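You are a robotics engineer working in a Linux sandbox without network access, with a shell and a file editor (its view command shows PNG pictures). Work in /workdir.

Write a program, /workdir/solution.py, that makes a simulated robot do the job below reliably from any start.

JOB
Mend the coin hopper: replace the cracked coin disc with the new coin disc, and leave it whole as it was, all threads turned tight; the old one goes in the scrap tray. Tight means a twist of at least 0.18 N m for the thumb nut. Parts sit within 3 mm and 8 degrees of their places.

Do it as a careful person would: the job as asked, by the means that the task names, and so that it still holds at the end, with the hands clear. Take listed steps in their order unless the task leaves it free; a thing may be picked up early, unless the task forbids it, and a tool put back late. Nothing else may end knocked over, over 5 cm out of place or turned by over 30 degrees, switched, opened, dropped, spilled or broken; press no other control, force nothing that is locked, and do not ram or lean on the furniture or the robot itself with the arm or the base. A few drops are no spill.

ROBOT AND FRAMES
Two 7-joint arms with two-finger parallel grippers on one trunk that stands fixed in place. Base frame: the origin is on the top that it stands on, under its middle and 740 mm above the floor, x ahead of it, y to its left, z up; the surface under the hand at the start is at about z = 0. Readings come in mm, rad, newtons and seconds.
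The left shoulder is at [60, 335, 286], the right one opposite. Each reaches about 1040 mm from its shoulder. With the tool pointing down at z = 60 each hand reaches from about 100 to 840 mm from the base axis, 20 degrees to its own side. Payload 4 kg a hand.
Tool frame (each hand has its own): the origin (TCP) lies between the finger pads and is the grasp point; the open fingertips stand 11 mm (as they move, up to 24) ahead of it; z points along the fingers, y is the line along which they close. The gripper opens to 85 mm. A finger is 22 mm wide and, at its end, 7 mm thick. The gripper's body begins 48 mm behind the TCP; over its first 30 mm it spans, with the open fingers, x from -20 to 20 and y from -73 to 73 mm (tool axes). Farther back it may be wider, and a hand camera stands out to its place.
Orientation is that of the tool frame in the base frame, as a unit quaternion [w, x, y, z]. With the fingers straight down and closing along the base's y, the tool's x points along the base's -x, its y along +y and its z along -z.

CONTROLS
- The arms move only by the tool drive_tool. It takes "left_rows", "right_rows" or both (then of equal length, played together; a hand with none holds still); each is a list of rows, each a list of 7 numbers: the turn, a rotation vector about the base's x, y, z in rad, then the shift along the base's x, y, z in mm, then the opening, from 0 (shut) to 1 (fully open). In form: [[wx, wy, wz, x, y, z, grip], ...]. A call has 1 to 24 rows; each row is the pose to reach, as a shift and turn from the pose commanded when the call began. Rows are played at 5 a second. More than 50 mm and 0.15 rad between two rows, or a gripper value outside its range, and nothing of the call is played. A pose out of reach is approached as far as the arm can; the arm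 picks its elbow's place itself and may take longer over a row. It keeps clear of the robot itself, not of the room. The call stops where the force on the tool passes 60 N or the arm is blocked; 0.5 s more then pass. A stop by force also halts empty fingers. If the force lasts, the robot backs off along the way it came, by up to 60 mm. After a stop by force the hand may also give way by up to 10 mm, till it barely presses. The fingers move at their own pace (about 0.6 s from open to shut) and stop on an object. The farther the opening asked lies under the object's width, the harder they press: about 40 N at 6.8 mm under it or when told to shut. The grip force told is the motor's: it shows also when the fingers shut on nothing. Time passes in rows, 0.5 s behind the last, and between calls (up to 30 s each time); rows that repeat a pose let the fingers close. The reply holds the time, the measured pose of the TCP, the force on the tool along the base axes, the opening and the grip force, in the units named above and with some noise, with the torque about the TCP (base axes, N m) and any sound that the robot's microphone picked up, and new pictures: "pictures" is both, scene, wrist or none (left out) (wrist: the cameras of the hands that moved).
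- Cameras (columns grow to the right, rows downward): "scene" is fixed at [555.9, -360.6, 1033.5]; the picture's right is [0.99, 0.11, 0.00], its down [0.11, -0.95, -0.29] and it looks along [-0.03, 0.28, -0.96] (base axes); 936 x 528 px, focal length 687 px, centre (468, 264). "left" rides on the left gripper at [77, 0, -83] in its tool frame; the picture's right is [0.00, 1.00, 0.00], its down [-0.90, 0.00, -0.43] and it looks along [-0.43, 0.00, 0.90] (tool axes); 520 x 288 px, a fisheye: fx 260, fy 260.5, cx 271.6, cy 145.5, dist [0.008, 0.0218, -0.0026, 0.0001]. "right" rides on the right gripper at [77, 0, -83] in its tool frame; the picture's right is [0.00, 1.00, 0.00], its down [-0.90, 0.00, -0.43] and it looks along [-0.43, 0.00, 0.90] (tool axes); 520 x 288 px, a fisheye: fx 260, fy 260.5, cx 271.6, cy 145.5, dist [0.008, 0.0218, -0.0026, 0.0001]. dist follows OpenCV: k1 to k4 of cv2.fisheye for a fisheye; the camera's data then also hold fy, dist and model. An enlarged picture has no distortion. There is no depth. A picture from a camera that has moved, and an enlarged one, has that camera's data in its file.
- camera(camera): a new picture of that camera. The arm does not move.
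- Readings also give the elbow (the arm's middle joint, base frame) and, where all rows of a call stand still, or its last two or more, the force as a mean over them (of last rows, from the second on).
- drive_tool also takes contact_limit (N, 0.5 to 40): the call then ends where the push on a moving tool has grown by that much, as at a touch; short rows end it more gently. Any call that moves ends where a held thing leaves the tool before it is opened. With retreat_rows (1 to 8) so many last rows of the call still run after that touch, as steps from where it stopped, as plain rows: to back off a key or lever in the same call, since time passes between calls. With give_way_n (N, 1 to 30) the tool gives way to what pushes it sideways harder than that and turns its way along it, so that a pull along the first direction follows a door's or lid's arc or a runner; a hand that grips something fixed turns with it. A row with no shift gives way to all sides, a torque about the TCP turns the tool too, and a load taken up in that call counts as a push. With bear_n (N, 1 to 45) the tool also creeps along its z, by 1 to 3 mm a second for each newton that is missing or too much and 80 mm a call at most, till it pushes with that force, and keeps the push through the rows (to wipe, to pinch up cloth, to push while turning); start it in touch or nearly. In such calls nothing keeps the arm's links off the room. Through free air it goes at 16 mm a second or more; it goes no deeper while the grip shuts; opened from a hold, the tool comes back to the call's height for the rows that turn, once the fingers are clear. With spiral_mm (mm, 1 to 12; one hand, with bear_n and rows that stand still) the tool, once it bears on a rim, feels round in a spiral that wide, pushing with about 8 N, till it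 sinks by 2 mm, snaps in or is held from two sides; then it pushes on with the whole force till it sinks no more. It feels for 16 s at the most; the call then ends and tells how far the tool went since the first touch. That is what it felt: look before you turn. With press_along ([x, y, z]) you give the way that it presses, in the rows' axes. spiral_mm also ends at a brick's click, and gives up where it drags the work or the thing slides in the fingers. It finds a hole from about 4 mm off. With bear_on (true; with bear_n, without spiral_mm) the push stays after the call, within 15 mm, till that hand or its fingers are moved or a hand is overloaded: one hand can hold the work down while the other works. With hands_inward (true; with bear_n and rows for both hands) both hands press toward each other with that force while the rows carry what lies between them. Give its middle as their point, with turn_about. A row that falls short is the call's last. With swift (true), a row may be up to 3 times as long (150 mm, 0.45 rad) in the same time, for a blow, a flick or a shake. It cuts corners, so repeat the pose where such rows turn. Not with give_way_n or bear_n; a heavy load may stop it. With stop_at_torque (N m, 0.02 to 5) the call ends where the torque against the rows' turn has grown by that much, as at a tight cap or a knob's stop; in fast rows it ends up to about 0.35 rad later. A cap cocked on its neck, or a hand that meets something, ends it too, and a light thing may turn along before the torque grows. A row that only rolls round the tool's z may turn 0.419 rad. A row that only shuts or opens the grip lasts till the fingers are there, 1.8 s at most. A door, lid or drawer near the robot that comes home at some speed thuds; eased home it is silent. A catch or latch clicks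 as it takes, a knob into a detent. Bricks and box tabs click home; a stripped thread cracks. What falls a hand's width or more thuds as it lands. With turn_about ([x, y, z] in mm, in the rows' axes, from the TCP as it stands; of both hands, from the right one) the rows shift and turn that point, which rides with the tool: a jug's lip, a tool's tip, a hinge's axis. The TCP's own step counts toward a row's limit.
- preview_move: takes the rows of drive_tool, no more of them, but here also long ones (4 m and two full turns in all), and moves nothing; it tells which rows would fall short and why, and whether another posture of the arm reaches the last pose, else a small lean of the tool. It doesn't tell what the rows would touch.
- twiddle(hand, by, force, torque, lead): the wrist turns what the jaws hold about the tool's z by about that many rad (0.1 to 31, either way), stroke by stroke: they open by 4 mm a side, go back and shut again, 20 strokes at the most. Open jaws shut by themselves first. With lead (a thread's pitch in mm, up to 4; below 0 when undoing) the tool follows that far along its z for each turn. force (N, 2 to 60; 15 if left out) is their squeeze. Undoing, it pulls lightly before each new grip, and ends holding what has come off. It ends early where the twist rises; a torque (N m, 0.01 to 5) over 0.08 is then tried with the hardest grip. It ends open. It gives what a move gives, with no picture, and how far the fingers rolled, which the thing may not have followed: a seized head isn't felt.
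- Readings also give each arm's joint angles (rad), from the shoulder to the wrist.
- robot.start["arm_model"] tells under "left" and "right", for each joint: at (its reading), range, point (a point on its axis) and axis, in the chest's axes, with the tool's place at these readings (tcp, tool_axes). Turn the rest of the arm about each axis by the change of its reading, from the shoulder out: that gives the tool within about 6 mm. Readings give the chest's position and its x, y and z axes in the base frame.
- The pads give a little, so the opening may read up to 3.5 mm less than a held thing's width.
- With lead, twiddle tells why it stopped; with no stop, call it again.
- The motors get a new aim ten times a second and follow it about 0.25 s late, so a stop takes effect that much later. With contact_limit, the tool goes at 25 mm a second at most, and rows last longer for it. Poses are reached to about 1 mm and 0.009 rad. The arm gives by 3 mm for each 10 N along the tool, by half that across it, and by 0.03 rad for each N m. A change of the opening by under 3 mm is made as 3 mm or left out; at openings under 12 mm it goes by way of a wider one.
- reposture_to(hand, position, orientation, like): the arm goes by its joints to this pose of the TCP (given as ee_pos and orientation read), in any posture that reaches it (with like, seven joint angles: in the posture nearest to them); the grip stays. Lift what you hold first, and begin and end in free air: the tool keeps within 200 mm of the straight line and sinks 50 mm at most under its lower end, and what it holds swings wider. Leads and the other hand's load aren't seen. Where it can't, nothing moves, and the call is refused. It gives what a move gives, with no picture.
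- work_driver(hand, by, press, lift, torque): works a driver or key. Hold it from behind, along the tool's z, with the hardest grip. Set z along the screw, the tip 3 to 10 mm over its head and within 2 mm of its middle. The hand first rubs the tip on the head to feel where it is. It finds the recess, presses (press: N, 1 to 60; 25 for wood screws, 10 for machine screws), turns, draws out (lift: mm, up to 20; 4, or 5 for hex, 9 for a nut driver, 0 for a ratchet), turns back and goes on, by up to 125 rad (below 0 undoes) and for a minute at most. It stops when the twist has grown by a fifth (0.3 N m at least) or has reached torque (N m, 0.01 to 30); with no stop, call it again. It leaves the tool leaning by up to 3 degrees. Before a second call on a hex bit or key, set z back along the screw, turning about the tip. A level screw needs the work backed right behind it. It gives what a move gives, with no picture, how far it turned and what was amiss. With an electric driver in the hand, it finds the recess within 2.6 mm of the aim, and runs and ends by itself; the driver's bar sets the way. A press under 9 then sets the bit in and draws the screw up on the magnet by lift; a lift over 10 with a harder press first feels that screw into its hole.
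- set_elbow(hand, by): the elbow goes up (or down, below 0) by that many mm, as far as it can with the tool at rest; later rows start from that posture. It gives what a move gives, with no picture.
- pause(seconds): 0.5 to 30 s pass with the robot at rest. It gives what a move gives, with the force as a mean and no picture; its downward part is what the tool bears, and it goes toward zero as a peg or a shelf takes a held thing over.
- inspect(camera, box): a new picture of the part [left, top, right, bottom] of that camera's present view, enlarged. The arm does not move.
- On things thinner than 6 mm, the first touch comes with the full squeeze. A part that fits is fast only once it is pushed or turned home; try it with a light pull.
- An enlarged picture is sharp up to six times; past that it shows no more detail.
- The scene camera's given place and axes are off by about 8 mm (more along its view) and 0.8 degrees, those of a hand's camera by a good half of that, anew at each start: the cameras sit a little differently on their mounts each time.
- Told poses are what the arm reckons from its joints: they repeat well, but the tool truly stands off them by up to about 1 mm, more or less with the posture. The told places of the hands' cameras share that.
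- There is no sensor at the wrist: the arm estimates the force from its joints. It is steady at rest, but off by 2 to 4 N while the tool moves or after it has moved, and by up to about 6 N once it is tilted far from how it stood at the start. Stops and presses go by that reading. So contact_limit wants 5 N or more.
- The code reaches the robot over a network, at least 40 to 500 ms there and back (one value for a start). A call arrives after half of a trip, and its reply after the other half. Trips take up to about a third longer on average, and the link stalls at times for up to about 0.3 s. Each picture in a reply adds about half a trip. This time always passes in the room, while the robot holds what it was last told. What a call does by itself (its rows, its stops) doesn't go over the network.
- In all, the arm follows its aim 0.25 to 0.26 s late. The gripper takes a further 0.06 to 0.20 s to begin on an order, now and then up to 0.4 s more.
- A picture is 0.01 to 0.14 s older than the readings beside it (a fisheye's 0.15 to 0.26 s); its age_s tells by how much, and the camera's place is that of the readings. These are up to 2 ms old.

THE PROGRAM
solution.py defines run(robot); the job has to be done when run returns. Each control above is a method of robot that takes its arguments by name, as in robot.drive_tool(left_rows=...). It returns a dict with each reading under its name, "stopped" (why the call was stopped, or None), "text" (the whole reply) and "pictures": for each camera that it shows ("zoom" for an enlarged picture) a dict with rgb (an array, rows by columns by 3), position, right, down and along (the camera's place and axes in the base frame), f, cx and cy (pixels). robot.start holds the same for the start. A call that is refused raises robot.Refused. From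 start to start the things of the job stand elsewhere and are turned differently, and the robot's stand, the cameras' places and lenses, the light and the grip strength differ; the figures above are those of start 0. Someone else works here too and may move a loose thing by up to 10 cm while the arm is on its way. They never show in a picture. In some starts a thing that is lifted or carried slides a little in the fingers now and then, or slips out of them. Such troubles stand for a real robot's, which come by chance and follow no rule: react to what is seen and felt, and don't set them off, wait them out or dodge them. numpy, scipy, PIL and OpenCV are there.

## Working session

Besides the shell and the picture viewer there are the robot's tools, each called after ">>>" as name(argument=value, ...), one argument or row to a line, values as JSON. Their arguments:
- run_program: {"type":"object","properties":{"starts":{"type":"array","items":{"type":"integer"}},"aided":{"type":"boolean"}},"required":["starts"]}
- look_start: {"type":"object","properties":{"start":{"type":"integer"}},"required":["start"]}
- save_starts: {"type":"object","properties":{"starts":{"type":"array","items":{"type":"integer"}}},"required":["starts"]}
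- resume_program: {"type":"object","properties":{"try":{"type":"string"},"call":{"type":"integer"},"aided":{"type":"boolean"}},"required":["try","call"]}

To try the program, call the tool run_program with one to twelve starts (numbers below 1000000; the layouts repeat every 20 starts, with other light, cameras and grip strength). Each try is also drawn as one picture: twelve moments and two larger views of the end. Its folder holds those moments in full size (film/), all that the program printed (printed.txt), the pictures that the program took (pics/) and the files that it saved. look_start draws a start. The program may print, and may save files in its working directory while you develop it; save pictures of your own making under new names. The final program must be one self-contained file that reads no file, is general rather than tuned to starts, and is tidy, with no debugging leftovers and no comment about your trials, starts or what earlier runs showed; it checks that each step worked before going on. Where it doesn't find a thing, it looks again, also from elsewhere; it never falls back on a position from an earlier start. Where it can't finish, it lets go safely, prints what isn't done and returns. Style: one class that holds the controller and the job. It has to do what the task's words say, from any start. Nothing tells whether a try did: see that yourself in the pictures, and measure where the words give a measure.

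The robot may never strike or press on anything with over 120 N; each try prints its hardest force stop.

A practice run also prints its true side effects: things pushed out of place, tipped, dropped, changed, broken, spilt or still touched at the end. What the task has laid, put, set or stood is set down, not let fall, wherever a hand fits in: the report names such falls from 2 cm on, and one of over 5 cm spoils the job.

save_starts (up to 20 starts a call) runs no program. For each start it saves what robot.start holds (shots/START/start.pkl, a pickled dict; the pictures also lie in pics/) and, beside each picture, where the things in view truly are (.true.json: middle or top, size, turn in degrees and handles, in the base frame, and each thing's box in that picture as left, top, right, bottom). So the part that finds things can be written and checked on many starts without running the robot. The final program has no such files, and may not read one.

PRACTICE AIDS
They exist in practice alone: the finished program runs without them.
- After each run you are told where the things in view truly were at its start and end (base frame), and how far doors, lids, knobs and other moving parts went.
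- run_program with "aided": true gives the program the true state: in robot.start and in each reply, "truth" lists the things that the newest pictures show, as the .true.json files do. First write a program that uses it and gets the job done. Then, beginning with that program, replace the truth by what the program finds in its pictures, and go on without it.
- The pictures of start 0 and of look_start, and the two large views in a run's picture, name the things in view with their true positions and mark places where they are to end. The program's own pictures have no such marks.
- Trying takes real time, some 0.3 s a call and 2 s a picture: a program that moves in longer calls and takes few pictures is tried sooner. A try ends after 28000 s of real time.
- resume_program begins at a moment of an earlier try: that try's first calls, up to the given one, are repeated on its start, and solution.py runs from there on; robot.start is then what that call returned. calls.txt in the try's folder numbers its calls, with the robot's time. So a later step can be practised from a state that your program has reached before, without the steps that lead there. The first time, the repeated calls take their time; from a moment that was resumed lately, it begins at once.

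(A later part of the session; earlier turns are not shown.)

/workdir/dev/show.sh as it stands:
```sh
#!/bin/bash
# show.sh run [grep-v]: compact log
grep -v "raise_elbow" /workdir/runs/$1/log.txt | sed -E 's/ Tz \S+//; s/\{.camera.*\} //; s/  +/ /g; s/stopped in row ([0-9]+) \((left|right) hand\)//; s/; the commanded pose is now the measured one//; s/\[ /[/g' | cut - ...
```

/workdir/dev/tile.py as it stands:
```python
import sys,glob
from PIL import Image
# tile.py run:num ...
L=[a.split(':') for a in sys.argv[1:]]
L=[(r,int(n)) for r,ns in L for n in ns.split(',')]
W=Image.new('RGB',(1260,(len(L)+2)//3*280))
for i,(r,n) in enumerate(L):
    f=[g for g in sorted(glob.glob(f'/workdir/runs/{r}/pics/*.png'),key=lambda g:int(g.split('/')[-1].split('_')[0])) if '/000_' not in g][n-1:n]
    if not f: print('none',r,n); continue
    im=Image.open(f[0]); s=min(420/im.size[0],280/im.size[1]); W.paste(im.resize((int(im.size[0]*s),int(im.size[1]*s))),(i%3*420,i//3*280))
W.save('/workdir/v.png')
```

>>> run_program(
  starts=[0,3,55,56,67,75],
  aided=true,
)

```text
start 0: the program ran to its end; ended at 963 s after 392 calls; force stops 0; side effects: wj hop worn was dropped, not set down; picture: runs/038_start0/film.png
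truly, at the start (base frame, mm): coin disc middle [713.0, -104.0, 10.0], turned 101.0 degrees; stirrer middle [500.0, -20.0, 72.0], turned 0.0 degrees; hopper bowl middle [500.0, -20.0, 81.0], turned 0.0 degrees; spindle cap middle [500.0, -20.0, 89.0], turned 0.0 degrees; thumb nut middle [412.0, -20.0, 67.0], turned 0.0 degrees; thumb nut middle [588.0, -20.0, 67.0], turned 0.0 degrees; cracked coin disc middle [500.0, -20.0, 56.0], turned 0.0 degrees; scrap top [757.0, 100.0, 4.0], turned 23.0 degrees; coin hopper leaflet middle [409.0, 181.0, 133.0], turned -2.0 degrees
truly, at the end (base frame, mm): coin disc middle [713.0, -104.0, 10.0], turned 101.0 degrees; stirrer middle [307.0, 15.0, 12.0], turned 12.0 degrees; hopper bowl middle [381.0, -188.0, 27.0], turned -10.0 degrees; spindle cap middle [548.0, -235.0, 10.0], turned -16.0 degrees; thumb nut middle [283.0, -69.0, 9.0], turned -8.0 degrees; thumb nut middle [621.0, -186.0, 9.0], turned -24.0 degrees; cracked coin disc middle [583.0, 74.0, 22.0], turned 31.0 degrees; scrap top [757.0, 100.0, 4.0], turned 23.0 degrees; coin hopper leaflet middle [409.0, 182.0, 133.0], turned -2.0 degrees; scrap tray middle [757.0, 100.0, 18.0], turned 23.0 degrees
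Trouble: the second thumb nut slipped out of the fingers.
Trouble: the second thumb nut slipped out of the fingers.
Trouble: the spindle cap slipped out of the fingers.
Trouble: the stirrer slipped out of the fingers.
Trouble: the cracked coin disc slipped out of the fingers.
Trouble: the fingers aren't on the cracked coin disc as they should be.
Trouble: the fingers aren't on the cracked coin disc as they should be.
Trouble: the fingers aren't on the cracked coin disc as they should be.
Trouble: the fingers aren't on the cracked coin disc as they should be.
Trouble: the fingers aren't on the cracked coin disc as they should be.
Trouble: the fingers aren't on the cracked coin disc as they should be.
Stopped: too many tries to lay the cracked disc in the scrap tray. Not done: lay the cracked disc in the scrap tray; fit the new coin disc; fit the stirrer; fit the spindle cap; fit the bowl; fit the first thumb nut; fit the second thumb nut; clear the hands
t 963 calls 392 pics 128 cpu 374 main right

start 3: the program ran to its end; ended at 782 s after 339 calls; force stops 0; side effects: none; picture: runs/038_start3/film.png
truly, at the start (base frame, mm): coin disc middle [430.0, -99.0, 10.0], turned -29.0 degrees; stirrer middle [600.0, 20.0, 72.0], turned 180.0 degrees; hopper bowl middle [600.0, 20.0, 81.0], turned 180.0 degrees; spindle cap middle [600.0, 20.0, 89.0], turned 180.0 degrees; thumb nut middle [688.0, 20.0, 67.0], turned 180.0 degrees; thumb nut middle [512.0, 20.0, 67.0], turned 180.0 degrees; cracked coin disc middle [600.0, 20.0, 56.0], turned 180.0 degrees; scrap top [255.0, 64.0, 4.0], turned 168.0 degrees; scrap tray middle [255.0, 64.0, 18.0], turned 168.0 degrees; coin hopper leaflet middle [711.0, -293.0, 133.0], turned 175.0 degrees
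truly, at the end (base frame, mm): coin disc middle [600.0, 20.0, 56.0], turned 0.0 degrees; stirrer middle [524.0, -102.0, 12.0], turned 87.0 degrees; hopper bowl middle [498.0, 156.0, 27.0], turned -145.0 degrees; spindle cap middle [624.0, 283.0, 10.0], turned -129.0 degrees; thumb nut middle [672.0, 212.0, 9.0], turned -151.0 degrees; thumb nut middle [400.0, 16.0, 9.0], turned 133.0 degrees; cracked coin disc middle [255.0, 64.0, 14.0], turned 68.0 degrees; scrap top [255.0, 64.0, 4.0], turned 168.0 degrees; coin hopper leaflet middle [711.0, -293.0, 133.0], turned 175.0 degrees; scrap tray middle [255.0, 64.0, 18.0], turned 168.0 degrees
Trouble: the first thumb nut slipped out of the fingers.
Trouble: the bowl slipped out of the fingers.
Trouble: the spindle cap slipped out of the fingers.
Trouble: the spindle cap slipped out of the fingers.
Trouble: the stirrer slipped out of the fingers.
Trouble: the cracked coin disc slipped out of the fingers.
Trouble: the cracked coin disc slipped out of the fingers.
Trouble: the stirrer slipped out of the fingers.
Stopped: the stirrer is out of reach. Not done: fit the stirrer; fit the spindle cap; fit the bowl; fit the first thumb nut; fit the second thumb nut; clear the hands
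t 782 calls 339 pics 107 cpu 260 main left

start 55: the program ran to its end; ended at 805 s after 364 calls; force stops 0; side effects: wj hop worn was dropped, not set down; picture: runs/038_start55/film.png
truly, at the start (base frame, mm): coin disc middle [156.0, 46.0, 10.0], turned 170.0 degrees; stirrer middle [339.0, 156.0, 72.0], turned -135.0 degrees; hopper bowl middle [339.0, 156.0, 81.0], turned -135.0 degrees; spindle cap middle [339.0, 156.0, 89.0], turned -135.0 degrees; thumb nut middle [402.0, 218.0, 67.0], turned -135.0 degrees; thumb nut middle [277.0, 93.0, 67.0], turned -135.0 degrees; cracked coin disc middle [339.0, 156.0, 56.0], turned -135.0 degrees; scrap top [79.0, -120.0, 4.0], turned -150.0 degrees; coin hopper leaflet middle [503.0, 10.0, 133.0], turned -142.0 degrees; scrap tray middle [79.0, -120.0, 18.0], turned -150.0 degrees
truly, at the end (base frame, mm): coin disc middle [156.0, 46.0, 10.0], turned 170.0 degrees; stirrer middle [629.0, 308.0, 7.0], turned -148.0 degrees; hopper bowl middle [432.0, 361.0, 27.0], turned -156.0 degrees; spindle cap middle [612.0, 393.0, 10.0], turned 134.0 degrees; thumb nut middle [526.0, 274.0, 9.0], turned -99.0 degrees; thumb nut middle [180.0, -88.0, 9.0], turned -85.0 degrees; cracked coin disc middle [339.0, 19.0, 17.0], turned -117.0 degrees; scrap top [79.0, -120.0, 4.0], turned -150.0 degrees; coin hopper leaflet middle [504.0, 10.0, 133.0], turned -142.0 degrees
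Trouble: the first thumb nut slipped out of the fingers.
Trouble: the fingers met something on their way down.
Trouble: the second thumb nut slipped out of the fingers.
Trouble: the second thumb nut slipped out of the fingers.
Trouble: the bowl slipped out of the fingers.
Trouble: the spindle cap slipped out of the fingers.
Trouble: the spindle cap slipped out of the fingers.
Trouble: the cracked coin disc slipped out of the fingers.
Trouble: the fingers aren't on the cracked coin disc as they should be.
Trouble: the fingers aren't on the cracked coin disc as they should be.
Trouble: the fingers aren't on the cracked coin disc as they should be.
Trouble: the fingers aren't on the cracked coin disc as they should be.
Trouble: the fingers aren't on the cracked coin disc as they should be.
Trouble: the fingers aren't on the cracked coin disc as they should be.
Stopped: too many tries to lay the cracked disc in the scrap tray. Not done: lay the cracked disc in the scrap tray; fit the new coin disc; fit the stirrer; fit the spindle cap; fit the bowl; fit the first thumb nut; fit the second thumb nut; clear the hands
t 805 calls 364 pics 79 cpu 220 main left

start 56: the program ran to its end; ended at 741 s after 311 calls; force stops 0; side effects: wj hop worn was dropped, not set down; picture: runs/038_start56/film.png
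truly, at the start (base frame, mm): coin disc middle [597.0, -34.0, 10.0], turned -163.0 degrees; stirrer middle [400.0, -20.0, 72.0], turned 0.0 degrees; hopper bowl middle [400.0, -20.0, 81.0], turned 0.0 degrees; spindle cap middle [400.0, -20.0, 89.0], turned 0.0 degrees; thumb nut middle [312.0, -20.0, 67.0], turned 0.0 degrees; thumb nut middle [488.0, -20.0, 67.0], turned 0.0 degrees; cracked coin disc middle [400.0, -20.0, 56.0], turned 0.0 degrees; scrap top [754.0, 32.0, 4.0], turned -15.0 degrees; coin hopper leaflet middle [391.0, 205.0, 133.0], turned 5.0 degrees
truly, at the end (base frame, mm): coin disc middle [598.0, -36.0, 10.0], turned -165.0 degrees; stirrer middle [615.0, -117.0, 7.0], turned -10.0 degrees; hopper bowl middle [425.0, -212.0, 27.0], turned -16.0 degrees; spindle cap middle [532.0, -249.0, 11.0], turned -97.0 degrees; thumb nut middle [262.0, -13.0, 13.0], turned -36.0 degrees; thumb nut middle [525.0, -78.0, 13.0], turned -74.0 degrees; cracked coin disc middle [583.0, 36.0, 10.0], turned -150.0 degrees; scrap top [754.0, 32.0, 4.0], turned -15.0 degrees; coin hopper leaflet middle [394.0, 206.0, 133.0], turned 5.0 degrees; scrap tray middle [754.0, 32.0, 18.0], turned -15.0 degrees
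Trouble: the first thumb nut slipped out of the fingers.
Trouble: the second thumb nut slipped out of the fingers.
Trouble: the second thumb nut slipped out of the fingers.
Trouble: the second thumb nut slipped out of the fingers.
Trouble: the spindle cap slipped out of the fingers.
Trouble: the stirrer slipped out of the fingers.
Trouble: the spindle cap slipped out of the fingers.
Trouble: the cracked coin disc slipped out of the fingers.
Trouble: the fingers aren't on the cracked coin disc as they should be.
Trouble: the fingers aren't on the cracked coin disc as they should be.
Trouble: the fingers aren't on the cracked coin disc as they should be.
Trouble: the fingers aren't on the cracked coin disc as they should be.
Trouble: the fingers aren't on the cracked coin disc as they should be.
Trouble: the fingers aren't on the cracked coin disc as they should be.
Stopped: too many tries to lay the cracked disc in the scrap tray. Not done: lay the cracked disc in the scrap tray; fit the new coin disc; fit the stirrer; fit the spindle cap; fit the bowl; fit the first thumb nut; fit the second thumb nut; clear the hands
t 741 calls 311 pics 79 cpu 202 main right

start 67: the program ran to its end; ended at 546 s after 298 calls; force stops 0; side effects: wj hop worn was dropped, not set down; picture: runs/038_start67/film.png
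truly, at the start (base frame, mm): coin disc middle [154.0, -219.0, 10.0], turned 38.0 degrees; stirrer middle [180.0, 0.0, 72.0], turned -90.0 degrees; hopper bowl middle [180.0, 0.0, 81.0], turned -90.0 degrees; spindle cap middle [180.0, 0.0, 89.0], turned -90.0 degrees; thumb nut middle [180.0, 88.0, 67.0], turned -90.0 degrees; thumb nut middle [180.0, -88.0, 67.0], turned -90.0 degrees; cracked coin disc middle [180.0, 0.0, 56.0], turned -90.0 degrees; scrap top [338.0, -316.0, 4.0], turned -88.0 degrees; coin hopper leaflet middle [484.0, -10.0, 133.0], turned -89.0 degrees; scrap tray middle [338.0, -316.0, 18.0], turned -88.0 degrees
truly, at the end (base frame, mm): coin disc middle [154.0, -219.0, 10.0], turned 38.0 degrees; stirrer middle [324.0, 46.0, 7.0], turned -47.0 degrees; hopper bowl middle [421.0, 383.0, 27.0], turned 7.0 degrees; spindle cap middle [322.0, -61.0, 10.0], turned -56.0 degrees; thumb nut middle [365.0, 253.0, 9.0], turned -36.0 degrees; thumb nut middle [276.0, -169.0, 9.0], turned -31.0 degrees; cracked coin disc middle [233.0, -288.0, 10.0], turned 97.0 degrees; scrap top [339.0, -316.0, 4.0], turned -88.0 degrees; coin hopper leaflet middle [484.0, -10.0, 133.0], turned -89.0 degrees; scrap tray middle [339.0, -316.0, 18.0], turned -88.0 degrees
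Trouble: the second thumb nut slipped out of the fingers.
Trouble: the spindle cap slipped out of the fingers.
Trouble: the cracked coin disc slipped out of the fingers.
Trouble: the fingers aren't on the cracked coin disc as they should be.
Trouble: the fingers aren't on the cracked coin disc as they should be.
Trouble: the fingers aren't on the cracked coin disc as they should be.
Trouble: the fingers aren't on the cracked coin disc as they should be.
Trouble: the fingers aren't on the cracked coin disc as they should be.
Trouble: the fingers aren't on the cracked coin disc as they should be.
Stopped: too many tries to lay the cracked disc in the scrap tray. Not done: lay the cracked disc in the scrap tray; fit the new coin disc; fit the stirrer; fit the spindle cap; fit the bowl; fit the first thumb nut; fit the second thumb nut; clear the hands
t 546 calls 298 pics 45 cpu 91 main left

start 75: the program ran to its end; ended at 1581 s after 569 calls; force stops 0; side effects: none; picture: runs/038_start75/film.png
truly, at the start (base frame, mm): coin disc middle [156.0, 46.0, 10.0], turned 170.0 degrees; stirrer middle [339.0, 156.0, 72.0], turned -135.0 degrees; hopper bowl middle [339.0, 156.0, 81.0], turned -135.0 degrees; spindle cap middle [339.0, 156.0, 89.0], turned -135.0 degrees; thumb nut middle [402.0, 218.0, 67.0], turned -135.0 degrees; thumb nut middle [277.0, 93.0, 67.0], turned -135.0 degrees; cracked coin disc middle [339.0, 156.0, 56.0], turned -135.0 degrees; scrap top [79.0, -120.0, 4.0], turned -150.0 degrees; coin hopper leaflet middle [503.0, 10.0, 133.0], turned -142.0 degrees
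truly, at the end (base frame, mm): coin disc middle [339.0, 155.0, 56.0], turned -135.0 degrees; stirrer middle [582.0, 250.0, 12.0], turned -173.0 degrees; hopper bowl middle [425.0, 409.0, 27.0], turned -135.0 degrees; spindle cap middle [577.0, 324.0, 10.0], turned -107.0 degrees; thumb nut middle [492.0, 307.0, 9.0], turned 31.0 degrees; thumb nut middle [203.0, -48.0, 9.0], turned 29.0 degrees; cracked coin disc middle [79.0, -120.0, 14.0], turned -130.0 degrees; scrap top [79.0, -120.0, 4.0], turned -150.0 degrees; coin hopper leaflet middle [503.0, 10.0, 133.0], turned -142.0 degrees
Trouble: the first thumb nut slipped out of the fingers.
Trouble: the new coin disc slipped out of the fingers.
Trouble: the stirrer slipped out of the fingers.
Trouble: the stirrer can't be found.
Trouble: the stirrer can't be found.
Stopped: the stirrer can't be found. Not done: fit the stirrer; fit the spindle cap; fit the bowl; fit the first thumb nut; fit the second thumb nut; clear the hands
t 1581 calls 569 pics 267 cpu 897 main left
```

```bash
cd /workdir; for s in 0 3 55 56 67 75; do echo "== $s"; grep "DROP" runs/038_start$s/log.txt | grep -v "scene" | sed -E 's/array//g; s/ +/ /g' | cut -c1-170; done; for s in 0 55 56 67; do W=200 bash dev/show.sh 038_start$s | grep -m1 -B7 "aren't on the cracked" | grep -E "pic|SIGHT|set_jaws"; done
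```

```text
== 0
 DROP second thumb nut right from [-186. 3. 112.] to [(([-388., -31., 13.]), 90), (([ 120., -166., 9.]), 0)]
 DROP second thumb nut right from [ 48. -216. 25.] to [(([ 55., -239., 13.]), 90), (([ 120., -166., 9.]), 0)]
 DROP spindle cap right from [ 48. -216. 25.] to [(([ 47., -215., 10.]), 0)]
 DROP stirrer right from [-264. 24. 106.] to [(([-193., 36., 12.]), 90)]
 DROP cracked coin disc right from [179. 88. 131.] to [(([83., 94., 22.]), 143)]
== 3
 DROP first thumb nut left from [216. -0. 112.] to [(([-89., -1., 67.]), 0), (([199., 3., 9.]), 0)]
 DROP bowl left from [ 120. -167. 140.] to [(([ 102., -137., 27.]), 0)]
 DROP spindle cap left from [ -24. -264. 106.] to [(([ -71., -306., 11.]), 87)]
 DROP spindle cap left from [ -52. -291. 32.] to [(([ -1., -343., 11.]), 87)]
 DROP stirrer left from [156. 103. 106.] to [(([118., 172., 7.]), 0)]
 DROP cracked coin disc left from [114. 13. 133.] to [(([ 8., 128., 10.]), 0)]
 DROP cracked coin disc left from [226. 44. 79.] to [(([150., 72., 19.]), 14)]
 DROP stirrer left from [ 33. 61. 104.] to [(([ 75., 121., 12.]), 90)]
== 55
 DROP first thumb nut left from [240. 48. 25.] to [(([-88., -1., 67.]), 0), (([285., 59., 9.]), 180)]
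 DROP second thumb nut left from [-183. 5. 112.] to [(([-177., 45., 9.]), 180), (([285., 59., 9.]), 180)]
 DROP second thumb nut left from [-216. 38. 46.] to [(([-177., 45., 54.]), 180), (([285., 59., 9.]), 180)]
 DROP bowl left from [-239. -120. 139.] to [(([-210., -80., 27.]), 0)]
 DROP spindle cap left from [-312. 48. 106.] to [(([-314., 81., 11.]), 90)]
 DROP spindle cap left from [-289. 72. 36.] to [(([-300., 92., 11.]), 87)]
 DROP cracked coin disc left from [144. 53. 132.] to [(([97., 96., 17.]), 150)]
== 56
 DROP first thumb nut right from [177. -98. 112.] to [(([-87., -0., 67.]), 0), (([126., -58., 13.]), 90)]
 DROP second thumb nut right from [-201. 75. 35.] to [(([-194., 105., 13.]), 90), (([126., -58., 13.]), 90)]
 DROP second thumb nut right from [-111. -67. 94.] to [(([-137., 7., 13.]), 90), (([126., -58., 13.]), 90)]
 DROP spindle cap right from [ 192. -120. 25.] to [(([ 172., -108., 11.]), 87)]
 DROP stirrer right from [ 240. -121. 105.] to [(([216., -97., 7.]), 0)]
 DROP spindle cap right from [ 185. -202. 30.] to [(([ 133., -229., 11.]), 87)]
 DROP cracked coin disc right from [215. 49. 131.] to [(([184., 56., 10.]), 180)]
== 67
 DROP second thumb nut left from [-300. 226. 84.] to [(([-253., 185., 9.]), 0), (([169., 96., 9.]), 0)]
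 DROP spindle cap left from [ 67. 76. 105.] to [(([ 61., 142., 10.]), 0)]
 DROP cracked coin disc left from [172. 83. 132.] to [(([288., 53., 10.]), 180)]
== 75
 DROP first thumb nut left from [240. 48. 25.] to [(([-89., -1., 67.]), 0), (([240., 47., 9.]), 0)]
 DROP new coin disc left from [207. -52. 109.] to [(([208., -60., 10.]), 0)]
 DROP stirrer left from [-172. 88. 104.] to [(([-239., 103., 12.]), 90)]
349 inspect measure/sight/zoom pic 123
 SIGHT cracked coin disc share 0.64/0.90 cpu 5.2 [582.8 70.9 24.5] 37.6 lean 36.7 err [-0.5 -8.7 10.2] yaw 6.6 tilt 143
352 880s r scrap_old_disc/take/set_jaws 1 [582.4 56.8 55.2] r-2.25 l0.10 sw-0.26 j0.7,1.0,0.3 e [0.2 -0.3 -0.4] F [1.6, 0.0, 0.5] w 0.0 g 30.9 
 SIGHT cracked coin disc share 0.76/0.97 cpu 5.2 [338. 20.9 19.3] -114.1 lean 29.8 err [-4.3 5.3 10.5] yaw 2.9 tilt 150
322 inspect measure/sight/zoom pic 74
 SIGHT cracked coin disc share 0.69/1.04 cpu 5.5 [337.2 20.6 20. ] -114.2 lean 29.8 err [-5. 5. 11.3] yaw 2.8 tilt 150
325 730s l scrap_old_disc/take/set_jaws 1 [328.7 29.3 51.4] r0.04 l0.14 sw-0.05 j0.8,0.6,-0.1 e [-0.3 0.1 -0.3] F [0.2, 0.2, -0.7] w 0.0 g 34.5 
269 inspect measure/sight/zoom pic 74
 SIGHT cracked coin disc share 0.74/0.78 cpu 4.9 [582. 36.1 13.5] 30.3 lean 0.2 err [-0.9 0.1 13. ] yaw 0.3 tilt 180
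272 658s r scrap_old_disc/take/set_jaws 1 [584.7 31.4 46.9] r1.49 l0.39 sw0.14 j0.4,1.1,-0.1 e [-0.2 -0. 0.1] F [-1.1, -0.6, 2.2] w 0.0 g 35.6 
 SIGHT cracked coin disc share 0.76/0.97 cpu 6.1 [232.4 -287.8 13.7] -83.6 lean 0.1 err [-0.6 0.3 13.2] yaw -0.6 tilt 180
255 inspect measure/sight/zoom pic 40
 SIGHT cracked coin disc share 0.72/0.89 cpu 6.0 [232.9 -287.6 14. ] -83.6 lean 0.0 err [-0.1 0.4 13.5] yaw -0.6 tilt 180
258 467s l scrap_old_disc/take/set_jaws 1 [233.1 -287.7 44.8] r1.15 l0.00 sw0.19 j1.4,1.0,0.3 e [0.2 -0.1 -0.2] F [-0.5, -0.7, -0.1] w 0.0 g 27.9 
```

```bash
cd /workdir; for d in runs/0{2[0-9],30,32,33,34,35,36,37}_*; do [ -f $d/log.txt ] && grep -q "left the tool" $d/log.txt && ! grep -q DROP $d/log.txt && { echo "== $d"; W=110 bash dev/show.sh $(basename $d) | grep -B3 "slipped out" | sed -E 's/ r-?[0-9]\.[0-9]+ l.*//' | tr '\n' '|' | sed 's/--|/\n/g; s/travel\/take_route\///g; s/>>> Trouble: //g; s/ slipped out of the fingers.//g'; echo; }; done; ls runs | grep -c "^0\(2[5-9]\|3[0234567]\)"
```

```text
== runs/030_start59
167 356s r follow 1 [231.8 235.8 140. ]|169 360s r follow 4 [356.3 198.7 139.1]| HEARD 'thud'|the second thumb nut|
== runs/033_start104
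52 153s l take_off/unscrew/stroke 10 [488.6 -20.3 92.8]|53 154s l unscrew/holds_fast/slide 3 {'contact_limit': 9} [488.7 -19.5 97.7]|54 155s l take_off/unscrew/slide 1 [488.5 -19.4 112.5]|the first thumb nut|
== runs/033_start108
339 649s r fetch/take/set_jaws 1 [188.8 39.5 27.2]|340 650s r fetch/take/slide 2 [189.1 39.6 53.4]|341 651s r follow 2 [189.2 39.5 115.5]|the second thumb nut|
== runs/035_start115
54 174s l follow 6 [245.6 18.5 199. ]|55 176s l follow 6 [239.8 -182.8 199.4]| HEARD 'thud'|the first thumb nut|
165 383s l follow 7 [234.5 -37.7 164.8]|166 384s l follow 5 [77.6 -131.9 164.8]|167 386s l follow 4 [77.5 -130.3 81.7]|the cracked coin disc|
== runs/036_start200
 HOLD spindle cap share 0.96/0.88 [-0.3 -0.2 27.7] lean 0.1 |132 319s r follow 7 [645. -236. 133.]| HEARD 'thud'|the spindle cap|
266 491s r descend/settle/slide 2 [460.6 -306.5 60.5]|267 492s r fetch/take/set_jaws 1 [460.4 -306. 60.6]|268 494s r fetch/take/slide 2 [460.4 -305.8 85.7]|the bowl|
== runs/036_start203
49 151s l unscrew/holds_fast/slide 3 {'contact_limit': 9} [511.6 19.5 98.3]|50 152s l take_off/unscrew/slide 1 [511.5 20. 112.4]|51 153s l follow 1 [511.4 19.9 119.4]|the first thumb nut|
135 358s l follow 1 [599.3 69.2 199.2]|136 360s l follow 6 [465.7 257.8 199.9]| HEARD 'thud'|the bowl|
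== runs/036_start212
206 414s r descend/lower/slide 7 {'contact_limit': 8} [571. -260.4 26.9]|207 415s r fetch/take/set_jaws 1 [571.1 -260.3 27. ]|208 416s r fetch/take/slide 2 [570.3 -260.7 52.1]|the stirrer|
== runs/037_start211
266 556s r fetch/take/set_jaws 1 [594.2 -69.1 27.7]|267 557s r fetch/take/slide 2 [594.3 -69.5 52.8]|268 559s r follow 2 [594.5 -69.1 116.1]|the first thumb nut|
330 721s r descend/lower/slide 8 {'contact_limit': 8} [186.1 27.9 27.3]|331 722s r fetch/take/set_jaws 1 [186.1 27.9 27.6]|332 724s r fetch/take/slide 2 [186.4 28.5 52.9]|the second thumb nut|
66
```

```bash
cd /workdir; W=200 bash dev/show.sh 038_start3 | tail -12 | cut -c1-160;  W=200 bash dev/show.sh 038_start75 | grep -A8 "stirrer slipped" | cut -c1-160
```

```text
 SIGHT stirrer share 0.44/1.08 cpu 3.1 NONE
333 inspect spot/sight/zoom pic 104
 SIGHT stirrer share 0.44/1.06 cpu 3.3 NONE
334 764s l travel/take_route/follow 12 [430.9 -31.7 240.7] r0.88 l0.01 sw0.14 j0.9,0.5,0.3 e [-0.1 0.6 0.7] F [0.9, 0.2, -0.9] w 85.2 g 0.1 
335 766s l travel/take_route/follow 9 [379.7 19.3 239.8] r-0.00 l0.00 sw0.01 j0.8,0.4,0.1 e [0.2 -0.1 -0.2] F [0.8, -1.0, -0.6] w 85.2 g 0.0 
336 camera recover/find/picture pic 105
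337 inspect spot/sight/zoom pic 106
 SIGHT stirrer share 0.34/1.04 cpu 5.9 NONE
338 inspect spot/sight/zoom pic 107
 SIGHT stirrer share 0.59/0.97 cpu 6.0 [307.4 7.5 8.9] -169.3 lean 65.1 err [-222.8 110.8 -0.1] yaw -76.3 tilt 90
339 782s l travel/take_route/follow 8 [599.5 19.1 259.3] r-0.00 l0.01 sw0.10 j0.6,0.8,0.2 e [0. 0.1 -0.7] F [-0.1, 0.2, -0.1] w 85.2 g 0.0 
>>> Stopped: the stirrer is out of reach. Not done: fit the stirrer; fit the spindle cap; fit the bowl; fit the first thumb nut; fit the second thumb nut; clear
>>> Trouble: the stirrer slipped out of the fingers.
240 472s l _run_code/recover/set_jaws 1 [524.7 213. 130.7] r1.27 l0.00 sw0.15 j0.4,0.6,0.3 e [-0.1 -0.4 -0.4] F [1.2, 1.0, -1.0] w 34.8 g 0.0 
241 473s l _run_code/recover/slide 3 [524.9 213.2 165.3] r1.27 l0.00 sw0.15 j0.4,0.5,0.3 e [0.2 0.2 0.3] F [0.6, -1.6, -1.6] w 34.8 g 0.1 
242 camera recover/find/picture pic 49
243 inspect spot/sight/zoom pic 50
 SIGHT stirrer share 0.38/0.85 cpu 7.2 NONE
244 camera recover/find/picture pic 51
245 inspect spot/sight/zoom pic 52
 SIGHT stirrer share 0.58/0.98 cpu 3.8 NONE
```

```bash
cd /workdir; grep -n "SIGHT stirrer" -B1 runs/038_start0/log.txt | grep -oE "pic [0-9]+|SIGHT.*" | paste - - | cut -c1-140 | tail -8; python3 dev/tile.py 038_start0:123 038_start55:74 038_start56:74 038_start67:40 038_start75:50,52 038_start3:107,104,106
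```

```text
pic 82	SIGHT stirrer share 0.30/0.74 cpu 5.5 NONE
pic 83	SIGHT stirrer share 0.30/0.95 cpu 6.3 NONE
pic 85	SIGHT stirrer share 0.38/1.05 cpu 5.9 NONE
pic 86	SIGHT stirrer share 0.23/1.00 cpu 6.0 NONE
pic 88	SIGHT stirrer share 0.00/0.00 cpu 2.8 NONE
pic 89	SIGHT stirrer share 0.37/1.05 cpu 6.2 NONE
pic 90	SIGHT stirrer share 0.29/1.05 cpu 5.9 NONE
pic 92	SIGHT stirrer share 0.59/0.95 cpu 6.1 [698.4  36.7   3.8] -19.7 lean 58.7 err [396.9  24.1  -4.5] yaw -31.7 tilt 90
```

View /workdir/v.png

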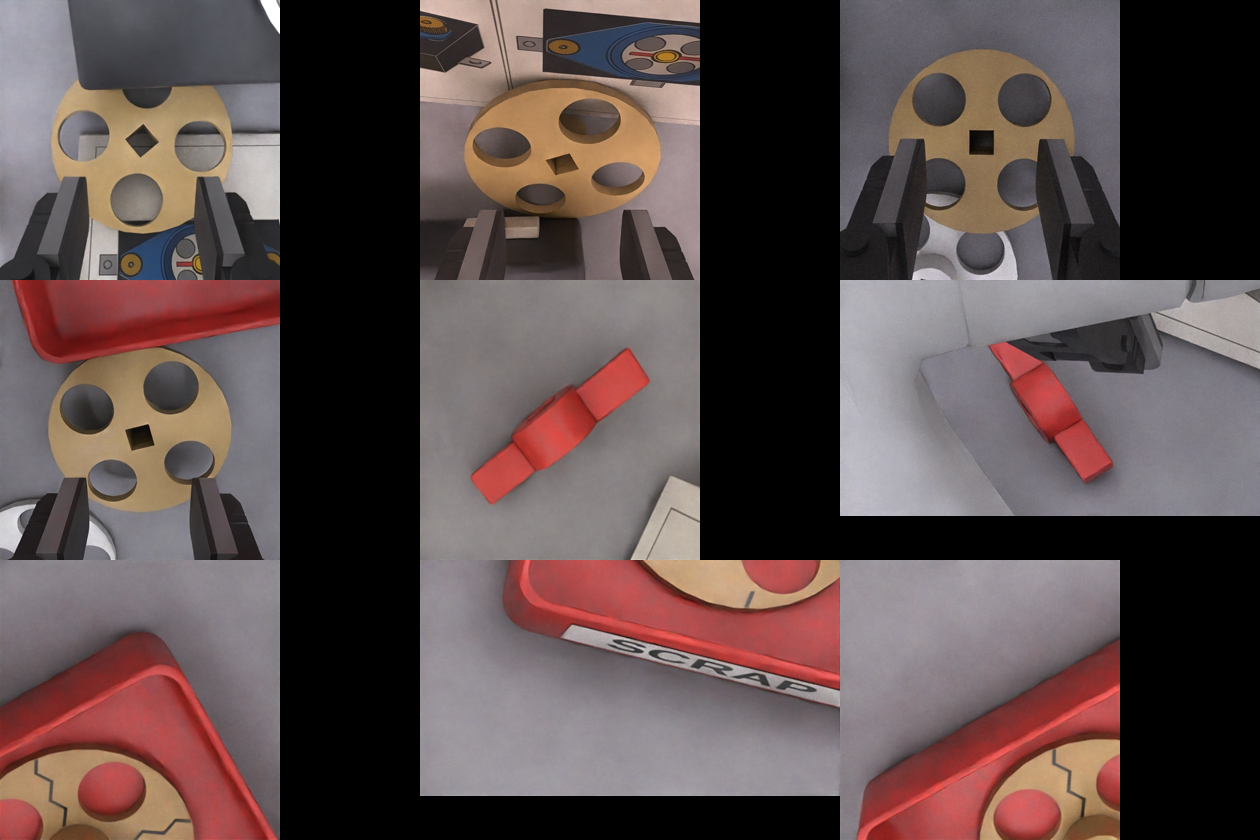

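```bash
cd /workdir; cat src/40_arm.py; sed -n 1,58p src/10_geometry.py; cat dev/t_tumble.py; cat dev/dl.py
```

```text
# ---------------------------------------------------------------- the arm's build
# A hand's coordinates are the bearing and distance of the TCP from the shoulder, its height, the
# roll of the tool (zero with the hand camera outward) and the tool's lean about its x and y.

def poses_at(arm, coordinates):
    bearing, radius, height, roll = coordinates[:, :4].T
    poses = np.tile(ORIGIN, (len(coordinates), 1, 1))
    poses[:, :3, :3] = (Rotation.from_rotvec(np.outer(bearing + roll, UP))
                        * Rotation.from_rotvec(np.c_[coordinates[:, 4:], 0 * roll])).as_matrix()
    poses[:, :3, 3] = np.c_[arm.shoulder[0] + radius * np.cos(bearing),
                            arm.shoulder[1] + radius * np.sin(bearing), height]
    return poses @ DOWN


def coordinates_of(arm, poses):
    out = poses[:, :3, 3] - arm.shoulder
    bearing = np.arctan2(out[:, 1], out[:, 0])
    axes = poses @ DOWN
    yaw = np.arctan2(axes[:, 1, 0] - axes[:, 0, 1], axes[:, 0, 0] + axes[:, 1, 1])
    lean = (Rotation.from_rotvec(np.outer(-yaw, UP))
            * Rotation.from_matrix(axes[:, :3, :3])).as_rotvec()
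    return np.c_[bearing, np.hypot(out[:, 0], out[:, 1]), poses[:, 2, 3], wrap(yaw - bearing),
                 lean[:, :2]]


def upright_poses(arm, points, rolls):
    """Poses with the fingers straight down: every point at every roll."""
    coordinates = coordinates_of(arm, np.array([frame(point) @ DOWN for point in points]))
    coordinates = np.repeat(coordinates, len(rolls), axis=0)
    coordinates[:, 3] = np.tile(rolls, len(points))
    return poses_at(arm, coordinates)


def elbow_circle(arm, poses):
    """The wrist, and the circle on which the elbow may lie: its middle, upward and side radius."""
    wrist = poses[:, :3, 3] - HAND * poses[:, :3, 2]
    span = np.clip(norm(wrist - arm.shoulder, axis=1, keepdims=True), 150, UPPER_ARM + FOREARM - 1)
    axis = unit(wrist - arm.shoulder)
    along = (UPPER_ARM ** 2 - FOREARM ** 2 + span ** 2) / (2 * span)
    upward = unit(UP - axis * axis[:, 2:]) * np.sqrt(UPPER_ARM ** 2 - along ** 2)
    return wrist, arm.shoulder + axis * along, upward, np.cross(axis, upward)


def elbow_swing(arm):
    """By what angle the elbow has swung from the top of its circle, and the circle's radius."""
    _, middle, upward, sideways = elbow_circle(arm, arm.pose[None])
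    out = arm.elbow - middle[0]
    return math.atan2(out @ sideways[0], out @ upward[0]), norm(upward)


def reach_left(arm, poses):
    """How far poses lie within the reach of the arm with its elbow up; joint angles count as mm.

    The elbow has to stay ahead of the shoulder: going round that winds its joints up.
    """
    wrist, middle, upward, _ = elbow_circle(arm, poses)
    span, upper_arm = norm(wrist - arm.shoulder, axis=1), middle + upward - arm.shoulder
    forearm, tool = unit(wrist - middle - upward), poses[:, :3, 2]
    hinge = unit(np.cross(forearm, tool))
    bend = np.arccos(np.clip((forearm * tool).sum(1), -1, 1))
    twist = (hinge * unit(np.cross(upper_arm, forearm))).sum(1)
    roll = np.arccos(np.clip(-(hinge * poses[:, :3, 1]).sum(1), -1, 1))
    heading = unit((wrist - arm.shoulder)[:, :2])
    bearing = np.abs(np.arctan2(heading[:, 1], heading[:, 0]))
    ahead = (upper_arm[:, :2] * heading).sum(1)
    return np.min([span - 252, 730 - span, ahead - 20, 200 * (2.0 - bend), 200 * (bend - 0.2),
                   200 * (twist - 0.3), np.maximum(100 * (2.95 - roll), -1), 200 * (2.4 - bearing)],
                  axis=0)


def hand_balls(opening):
    """Balls that fill the hand, as rows of a middle in the tool's axes and a radius."""
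    half, tip = opening / 2, fingertip(opening)
    sides = [(0, half + 3, tip - 9, 9), (0, half + 7, tip - 27, 12), (0, half + 17, tip - 47, 18),
             (0, 50, -58, 25), (55, 24, -152, 28)]
    middle = [(86, 0, -96, 23), (60, 0, -118, 18), (-38, 0, -110, 26), (0, 0, -85, 42)] \
        + [(0, 0, z, 47) for z in (-130, -190, -250, -310)]
    return np.vstack([np.repeat(sides, 2, axis=0) * np.tile([[1, 1, 1, 1], [1, -1, 1, 1]], (5, 1)),
                      middle])


def fingertip(opening):
    return np.interp(opening, [36, 60, FULL_OPENING], [FINGERTIP, 20, 11])


def body_balls(arm, poses, opening, swings, load=()):
    """Balls that fill the hand, what it carries and the arm, with the elbow swung sideways."""
    local = np.vstack([hand_balls(opening), *[np.r_[point, 0] for point in load]])
    middles = [local[:, :3] @ poses[:, :3, :3].transpose(0, 2, 1) + poses[:, None, :3, 3]]
    wrist, middle, upward, sideways = elbow_circle(arm, poses)
    for swing in swings:
        elbow = middle + upward * math.cos(swing) + sideways * math.sin(swing)
        middles += [(elbow + (end - elbow) * share)[:, None]
                    for end, shares in ((wrist, (0, 0.25, 0.5, 0.75)), (arm.shoulder, (0.2, 0.4)))
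                    for share in shares]
    return np.concatenate(middles, axis=1), np.r_[local[:, 3], [48] * 6 * len(swings)]


def finger_blocks(tool, width):
    """The fingers, as they cover things from the hand camera."""
    half, tip = width / 2, fingertip(width)
    return [block(side, low, high) for side in (tool, tool @ frame(yaw=TURN / 2))
            for low, high in (((-11.5, half, tip - 38), (11.5, half + 8, tip + 0.5)),
                              ((-14, half + 3, -60), (14, half + 30, tip - 9)))]


def trunk_solids():
    """The camera mast between the arms, and the columns that the arms stand on."""
    return [drum(ORIGIN, 50, 0, 55), block(ORIGIN, (-115, -28, 50), (73, 28, 112)),
            rod((-20, 0, 110), (-200, 0, 930), 20), rod((-170, -90, 930), (-170, 90, 930), 70)] \
        + [rod((x, y, 0), (x, y, z), 50) for x, y, z in SHOULDER.values()]


def between(start, end, shares):
    """Poses on the straight way from one pose to another."""
    shift, turn = (end - start)[:3, 3], turn_between(start, end)
    turned = [motion([0, 0, 0, *turn * share]) @ start for share in shares]
    for pose, share in zip(turned, shares):
        pose[:3, 3] = start[:3, 3] + shift * share
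    return turned


def leg_poses(arm, start, end):
    """Poses at a row's spacing on the way between two sets of hand coordinates."""
    change = np.abs(end - start)
    length = math.hypot(change[0] * max(start[1], end[1]), *change[1:3])
    turn = abs((end - start)[[0, 3]].sum()) + norm(change[4:])
    count = math.ceil(max(length / 42, turn / 0.13, change[3] / 0.2))
    return poses_at(arm, np.linspace(start, end, max(count, 1) + 1)[1:])


def lifted(place, height):
    """Hand coordinates lifted to a height, and drawn in or out to stay within reach there."""
    if height < place[2] + 3:
        return place
    wrist = height + HAND - SHOULDER["left"][2]
    nearest = 35 + math.sqrt(max(FOREARM ** 2 - (UPPER_ARM - wrist) ** 2, 0))
    farthest = math.sqrt(722 ** 2 - wrist ** 2) + HAND * math.sin(norm(place[4:]))
    return np.r_[place[0], np.clip(place[1], nearest, farthest), height, place[3:]]


def ways(start, end):
    """Ways between two sets of hand coordinates, as their corners: straight, then ever higher."""
    yield [start, end]
    low, high = sorted((start[2], end[2]))
    levels = np.array([110, 140, 165, 200, 250, 320, 380])
    for height in (high, *levels[levels > high], *levels[(levels > low) & (levels < high)][::-1]):
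        first, last = lifted(start, height), lifted(end, height)
        yield [start, first, last, end]
        for detour in (-70, 70, -150, 150):
            yield [start, first, (first + last) / 2 + (0, detour, 0, 0, 0, 0), last, end]
        for across, outward, _ in grid(25, 25) if height in (165, 250) else ():
            clear = start + (across / start[1], outward, 0, -across / start[1], 0, 0)
            yield [start, clear, lifted(clear, height), last, end]


# ---------------------------------------------------------------- geometry

def frame(position=(0, 0, 0), yaw=0.0):
    """A 4x4 pose, turned about z."""
    return motion([*position, 0, 0, yaw])


def motion(step):
    """A 4x4 pose from a shift and a rotation vector."""
    pose = np.eye(4)
    pose[:3, 3] = step[:3]
    pose[:3, :3] = Rotation.from_rotvec(step[3:]).as_matrix()
    return pose


def carry(pose, points):
    return np.asarray(points, float) @ pose[:3, :3].T + pose[:3, 3]


def shifted(pose, shift):
    return frame(shift) @ pose


def raised(pose, height):
    return shifted(pose, (0, 0, height))


def turn_between(start, end):
    return Rotation.from_matrix(end[:3, :3] @ start[:3, :3].T).as_rotvec()


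def gap(first, second):
    return norm(first[:3, 3] - second[:3, 3])


def yaw_of(pose):
    return math.atan2(pose[1, 0] - pose[0, 1], pose[0, 0] + pose[1, 1])


def lean_of(pose):
    return math.acos(np.clip(pose[2, 2], -1, 1))


def swung(pose, axis):
    """A pose turned by the least that lays its z along an axis."""
    across = np.cross(pose[:3, 2], axis)
    turn = unit(across) * math.atan2(norm(across), pose[:3, 2] @ axis)
    return motion([*pose[:3, 3], *turn]) @ frame(-pose[:3, 3]) @ pose


def lies_flat(pose):
    return lean_of(pose) < 0.06 and pose[2, 3] < TRAY_FLOOR + 3


def wrap(angle, period=TURN):
    return (angle + period / 2) % period - period / 2
exec(open('/workdir/dev/dl.py').read())
cases=[('031_start0',(373,-98,14),(90,72),[19,24,29,37,44,54,70]),('031_start3',(463,195,8),(180,0),[23]),('036_start211',(331,-17,71),(90,7),[16,108]),('036_start211',(593,76,8),(0,0),[23,41])]
sh=nut_shape(); ims=[]; rng=np.random.default_rng(0); ok=0
for r,p,(l,d),ns in cases:
    ax=(frame(yaw=math.radians(d))@motion([0,0,0,0,math.radians(l),0]))[:3,2]
    for n in ns:
        v=make_view(loadpic(picfile(r,n)),corr(r)); o=[]
        for k in range(3):
            t=time.time(); P=frame(np.array(p)+(*rng.uniform(-7,7,2),rng.uniform(-16,-6)),rng.uniform(0,6))
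            f=locate(v,sh,P,14,TUMBLED); a=math.degrees(math.acos(min(1,f.pose[:3,2]@ax))); e=norm(carry(f.pose,(0,0,8.5))-p)
            o.append(f'{f.share:.2f}/{f.shown:.2f} {a:3.0f}d {e:2.0f}mm'); ok+=a<8
        print(r,n,' | '.join(o),f'{time.time()-t:.1f}s')
        ims.append(draw(v,sh,f.pose,f,k=1 if v.rgb.shape[0]>400 else 2))
mont(ims,4,300); print(ok,'of',3*len(ims))
import glob,json,pickle,sys,time,os
for f in sorted(glob.glob('/workdir/src/[0-8]*.py')): exec(compile(open(f).read(),f,'exec'))
np.set_printoptions(precision=2,suppress=True,linewidth=200)
def loadpic(f):
    d=json.load(open(f[:-4]+'.json')); d['rgb']=cv2.imread(f)[...,::-1].copy(); return d
def draw(view,shape,pose,res=None,img=None,k=2):
    if img is None: img=cv2.resize(np.uint8(np.clip(view.rgb[...,::-1],0,255)),None,fx=k,fy=k,interpolation=cv2.INTER_CUBIC)
    e=visible_edges(view,shape,pose)
    for u in project(view,carry(pose,e[:,:3])):
        if abs(u).max()<5000: cv2.circle(img,tuple(np.round(((u+.5)*k-.5)*16).astype(int)),20,(255,0,255),-1,cv2.LINE_AA,4)
    if res is not None and res.share>0:
        for u in project(view,carry(pose,res.points)): cv2.circle(img,tuple(np.round(((u+.5)*k-.5)*16).astype(int)),20,(0,200,0),-1,cv2.LINE_AA,4)
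    return img
def mont(ims,cols,H=None,out='/workdir/v.png'):
    if H: ims=[cv2.resize(i,None,fx=H/i.shape[0],fy=H/i.shape[0],interpolation=cv2.INTER_AREA) for i in ims]
    H=max(i.shape[0] for i in ims); W=max(i.shape[1] for i in ims)
    o=np.zeros(((len(ims)+cols-1)//cols*H,cols*W,3),np.uint8)
    for k,i in enumerate(ims): o[k//cols*H:k//cols*H+i.shape[0],k%cols*W:k%cols*W+i.shape[1]]=i
    cv2.imwrite(out,o)
def truth0(s): return json.load(open(f'/workdir/shots/{s%20}/pics/000_scene.true.json'))['things']
def tget(s,n): return [t for t in truth0(s) if t['name']==n]
def zooms(run): return sorted(glob.glob(f'/workdir/runs/{run}/pics/*zoom.png'))
def rect(view,pose,z,half,res,tick=10):
    xs=np.arange(-half[0],half[0],res); ys=np.arange(half[1],-half[1],-res)
    P=np.stack(np.meshgrid(xs,ys,[z]),-1)[:,:,0]
    img=np.uint8(np.clip(sample(view.rgb,project(view,carry(pose,P)))[...,::-1],0,255)).copy()
    for x in np.arange(-(half[0]//tick)*tick,half[0],tick):
        for y in np.arange(-(half[1]//tick)*tick,half[1],tick):
            cv2.circle(img,(int(round((x+half[0])/res)),int(round((half[1]-y)/res))),2 if x==0 or y==0 else 1,(0,255,0) if x%(5*tick) or y%(5*tick) else (0,0,255),-1)
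    return img
def picfile(r,n): return [g for g in sorted(glob.glob(f'/workdir/runs/{r}/pics/*.png'),key=lambda g:int(g.split('/')[-1].split('_')[0])) if '/000_' not in g][n-1]
def corr(r):
    import re
    l=[l for l in open(f'/workdir/runs/{r}/log.txt') if 'CAL' in l][0]; v=[float(x) for x in re.findall(r'-?\d+\.\d*',l)[:6]]
    return motion([*v[:3],*np.radians(v[3:])])
```

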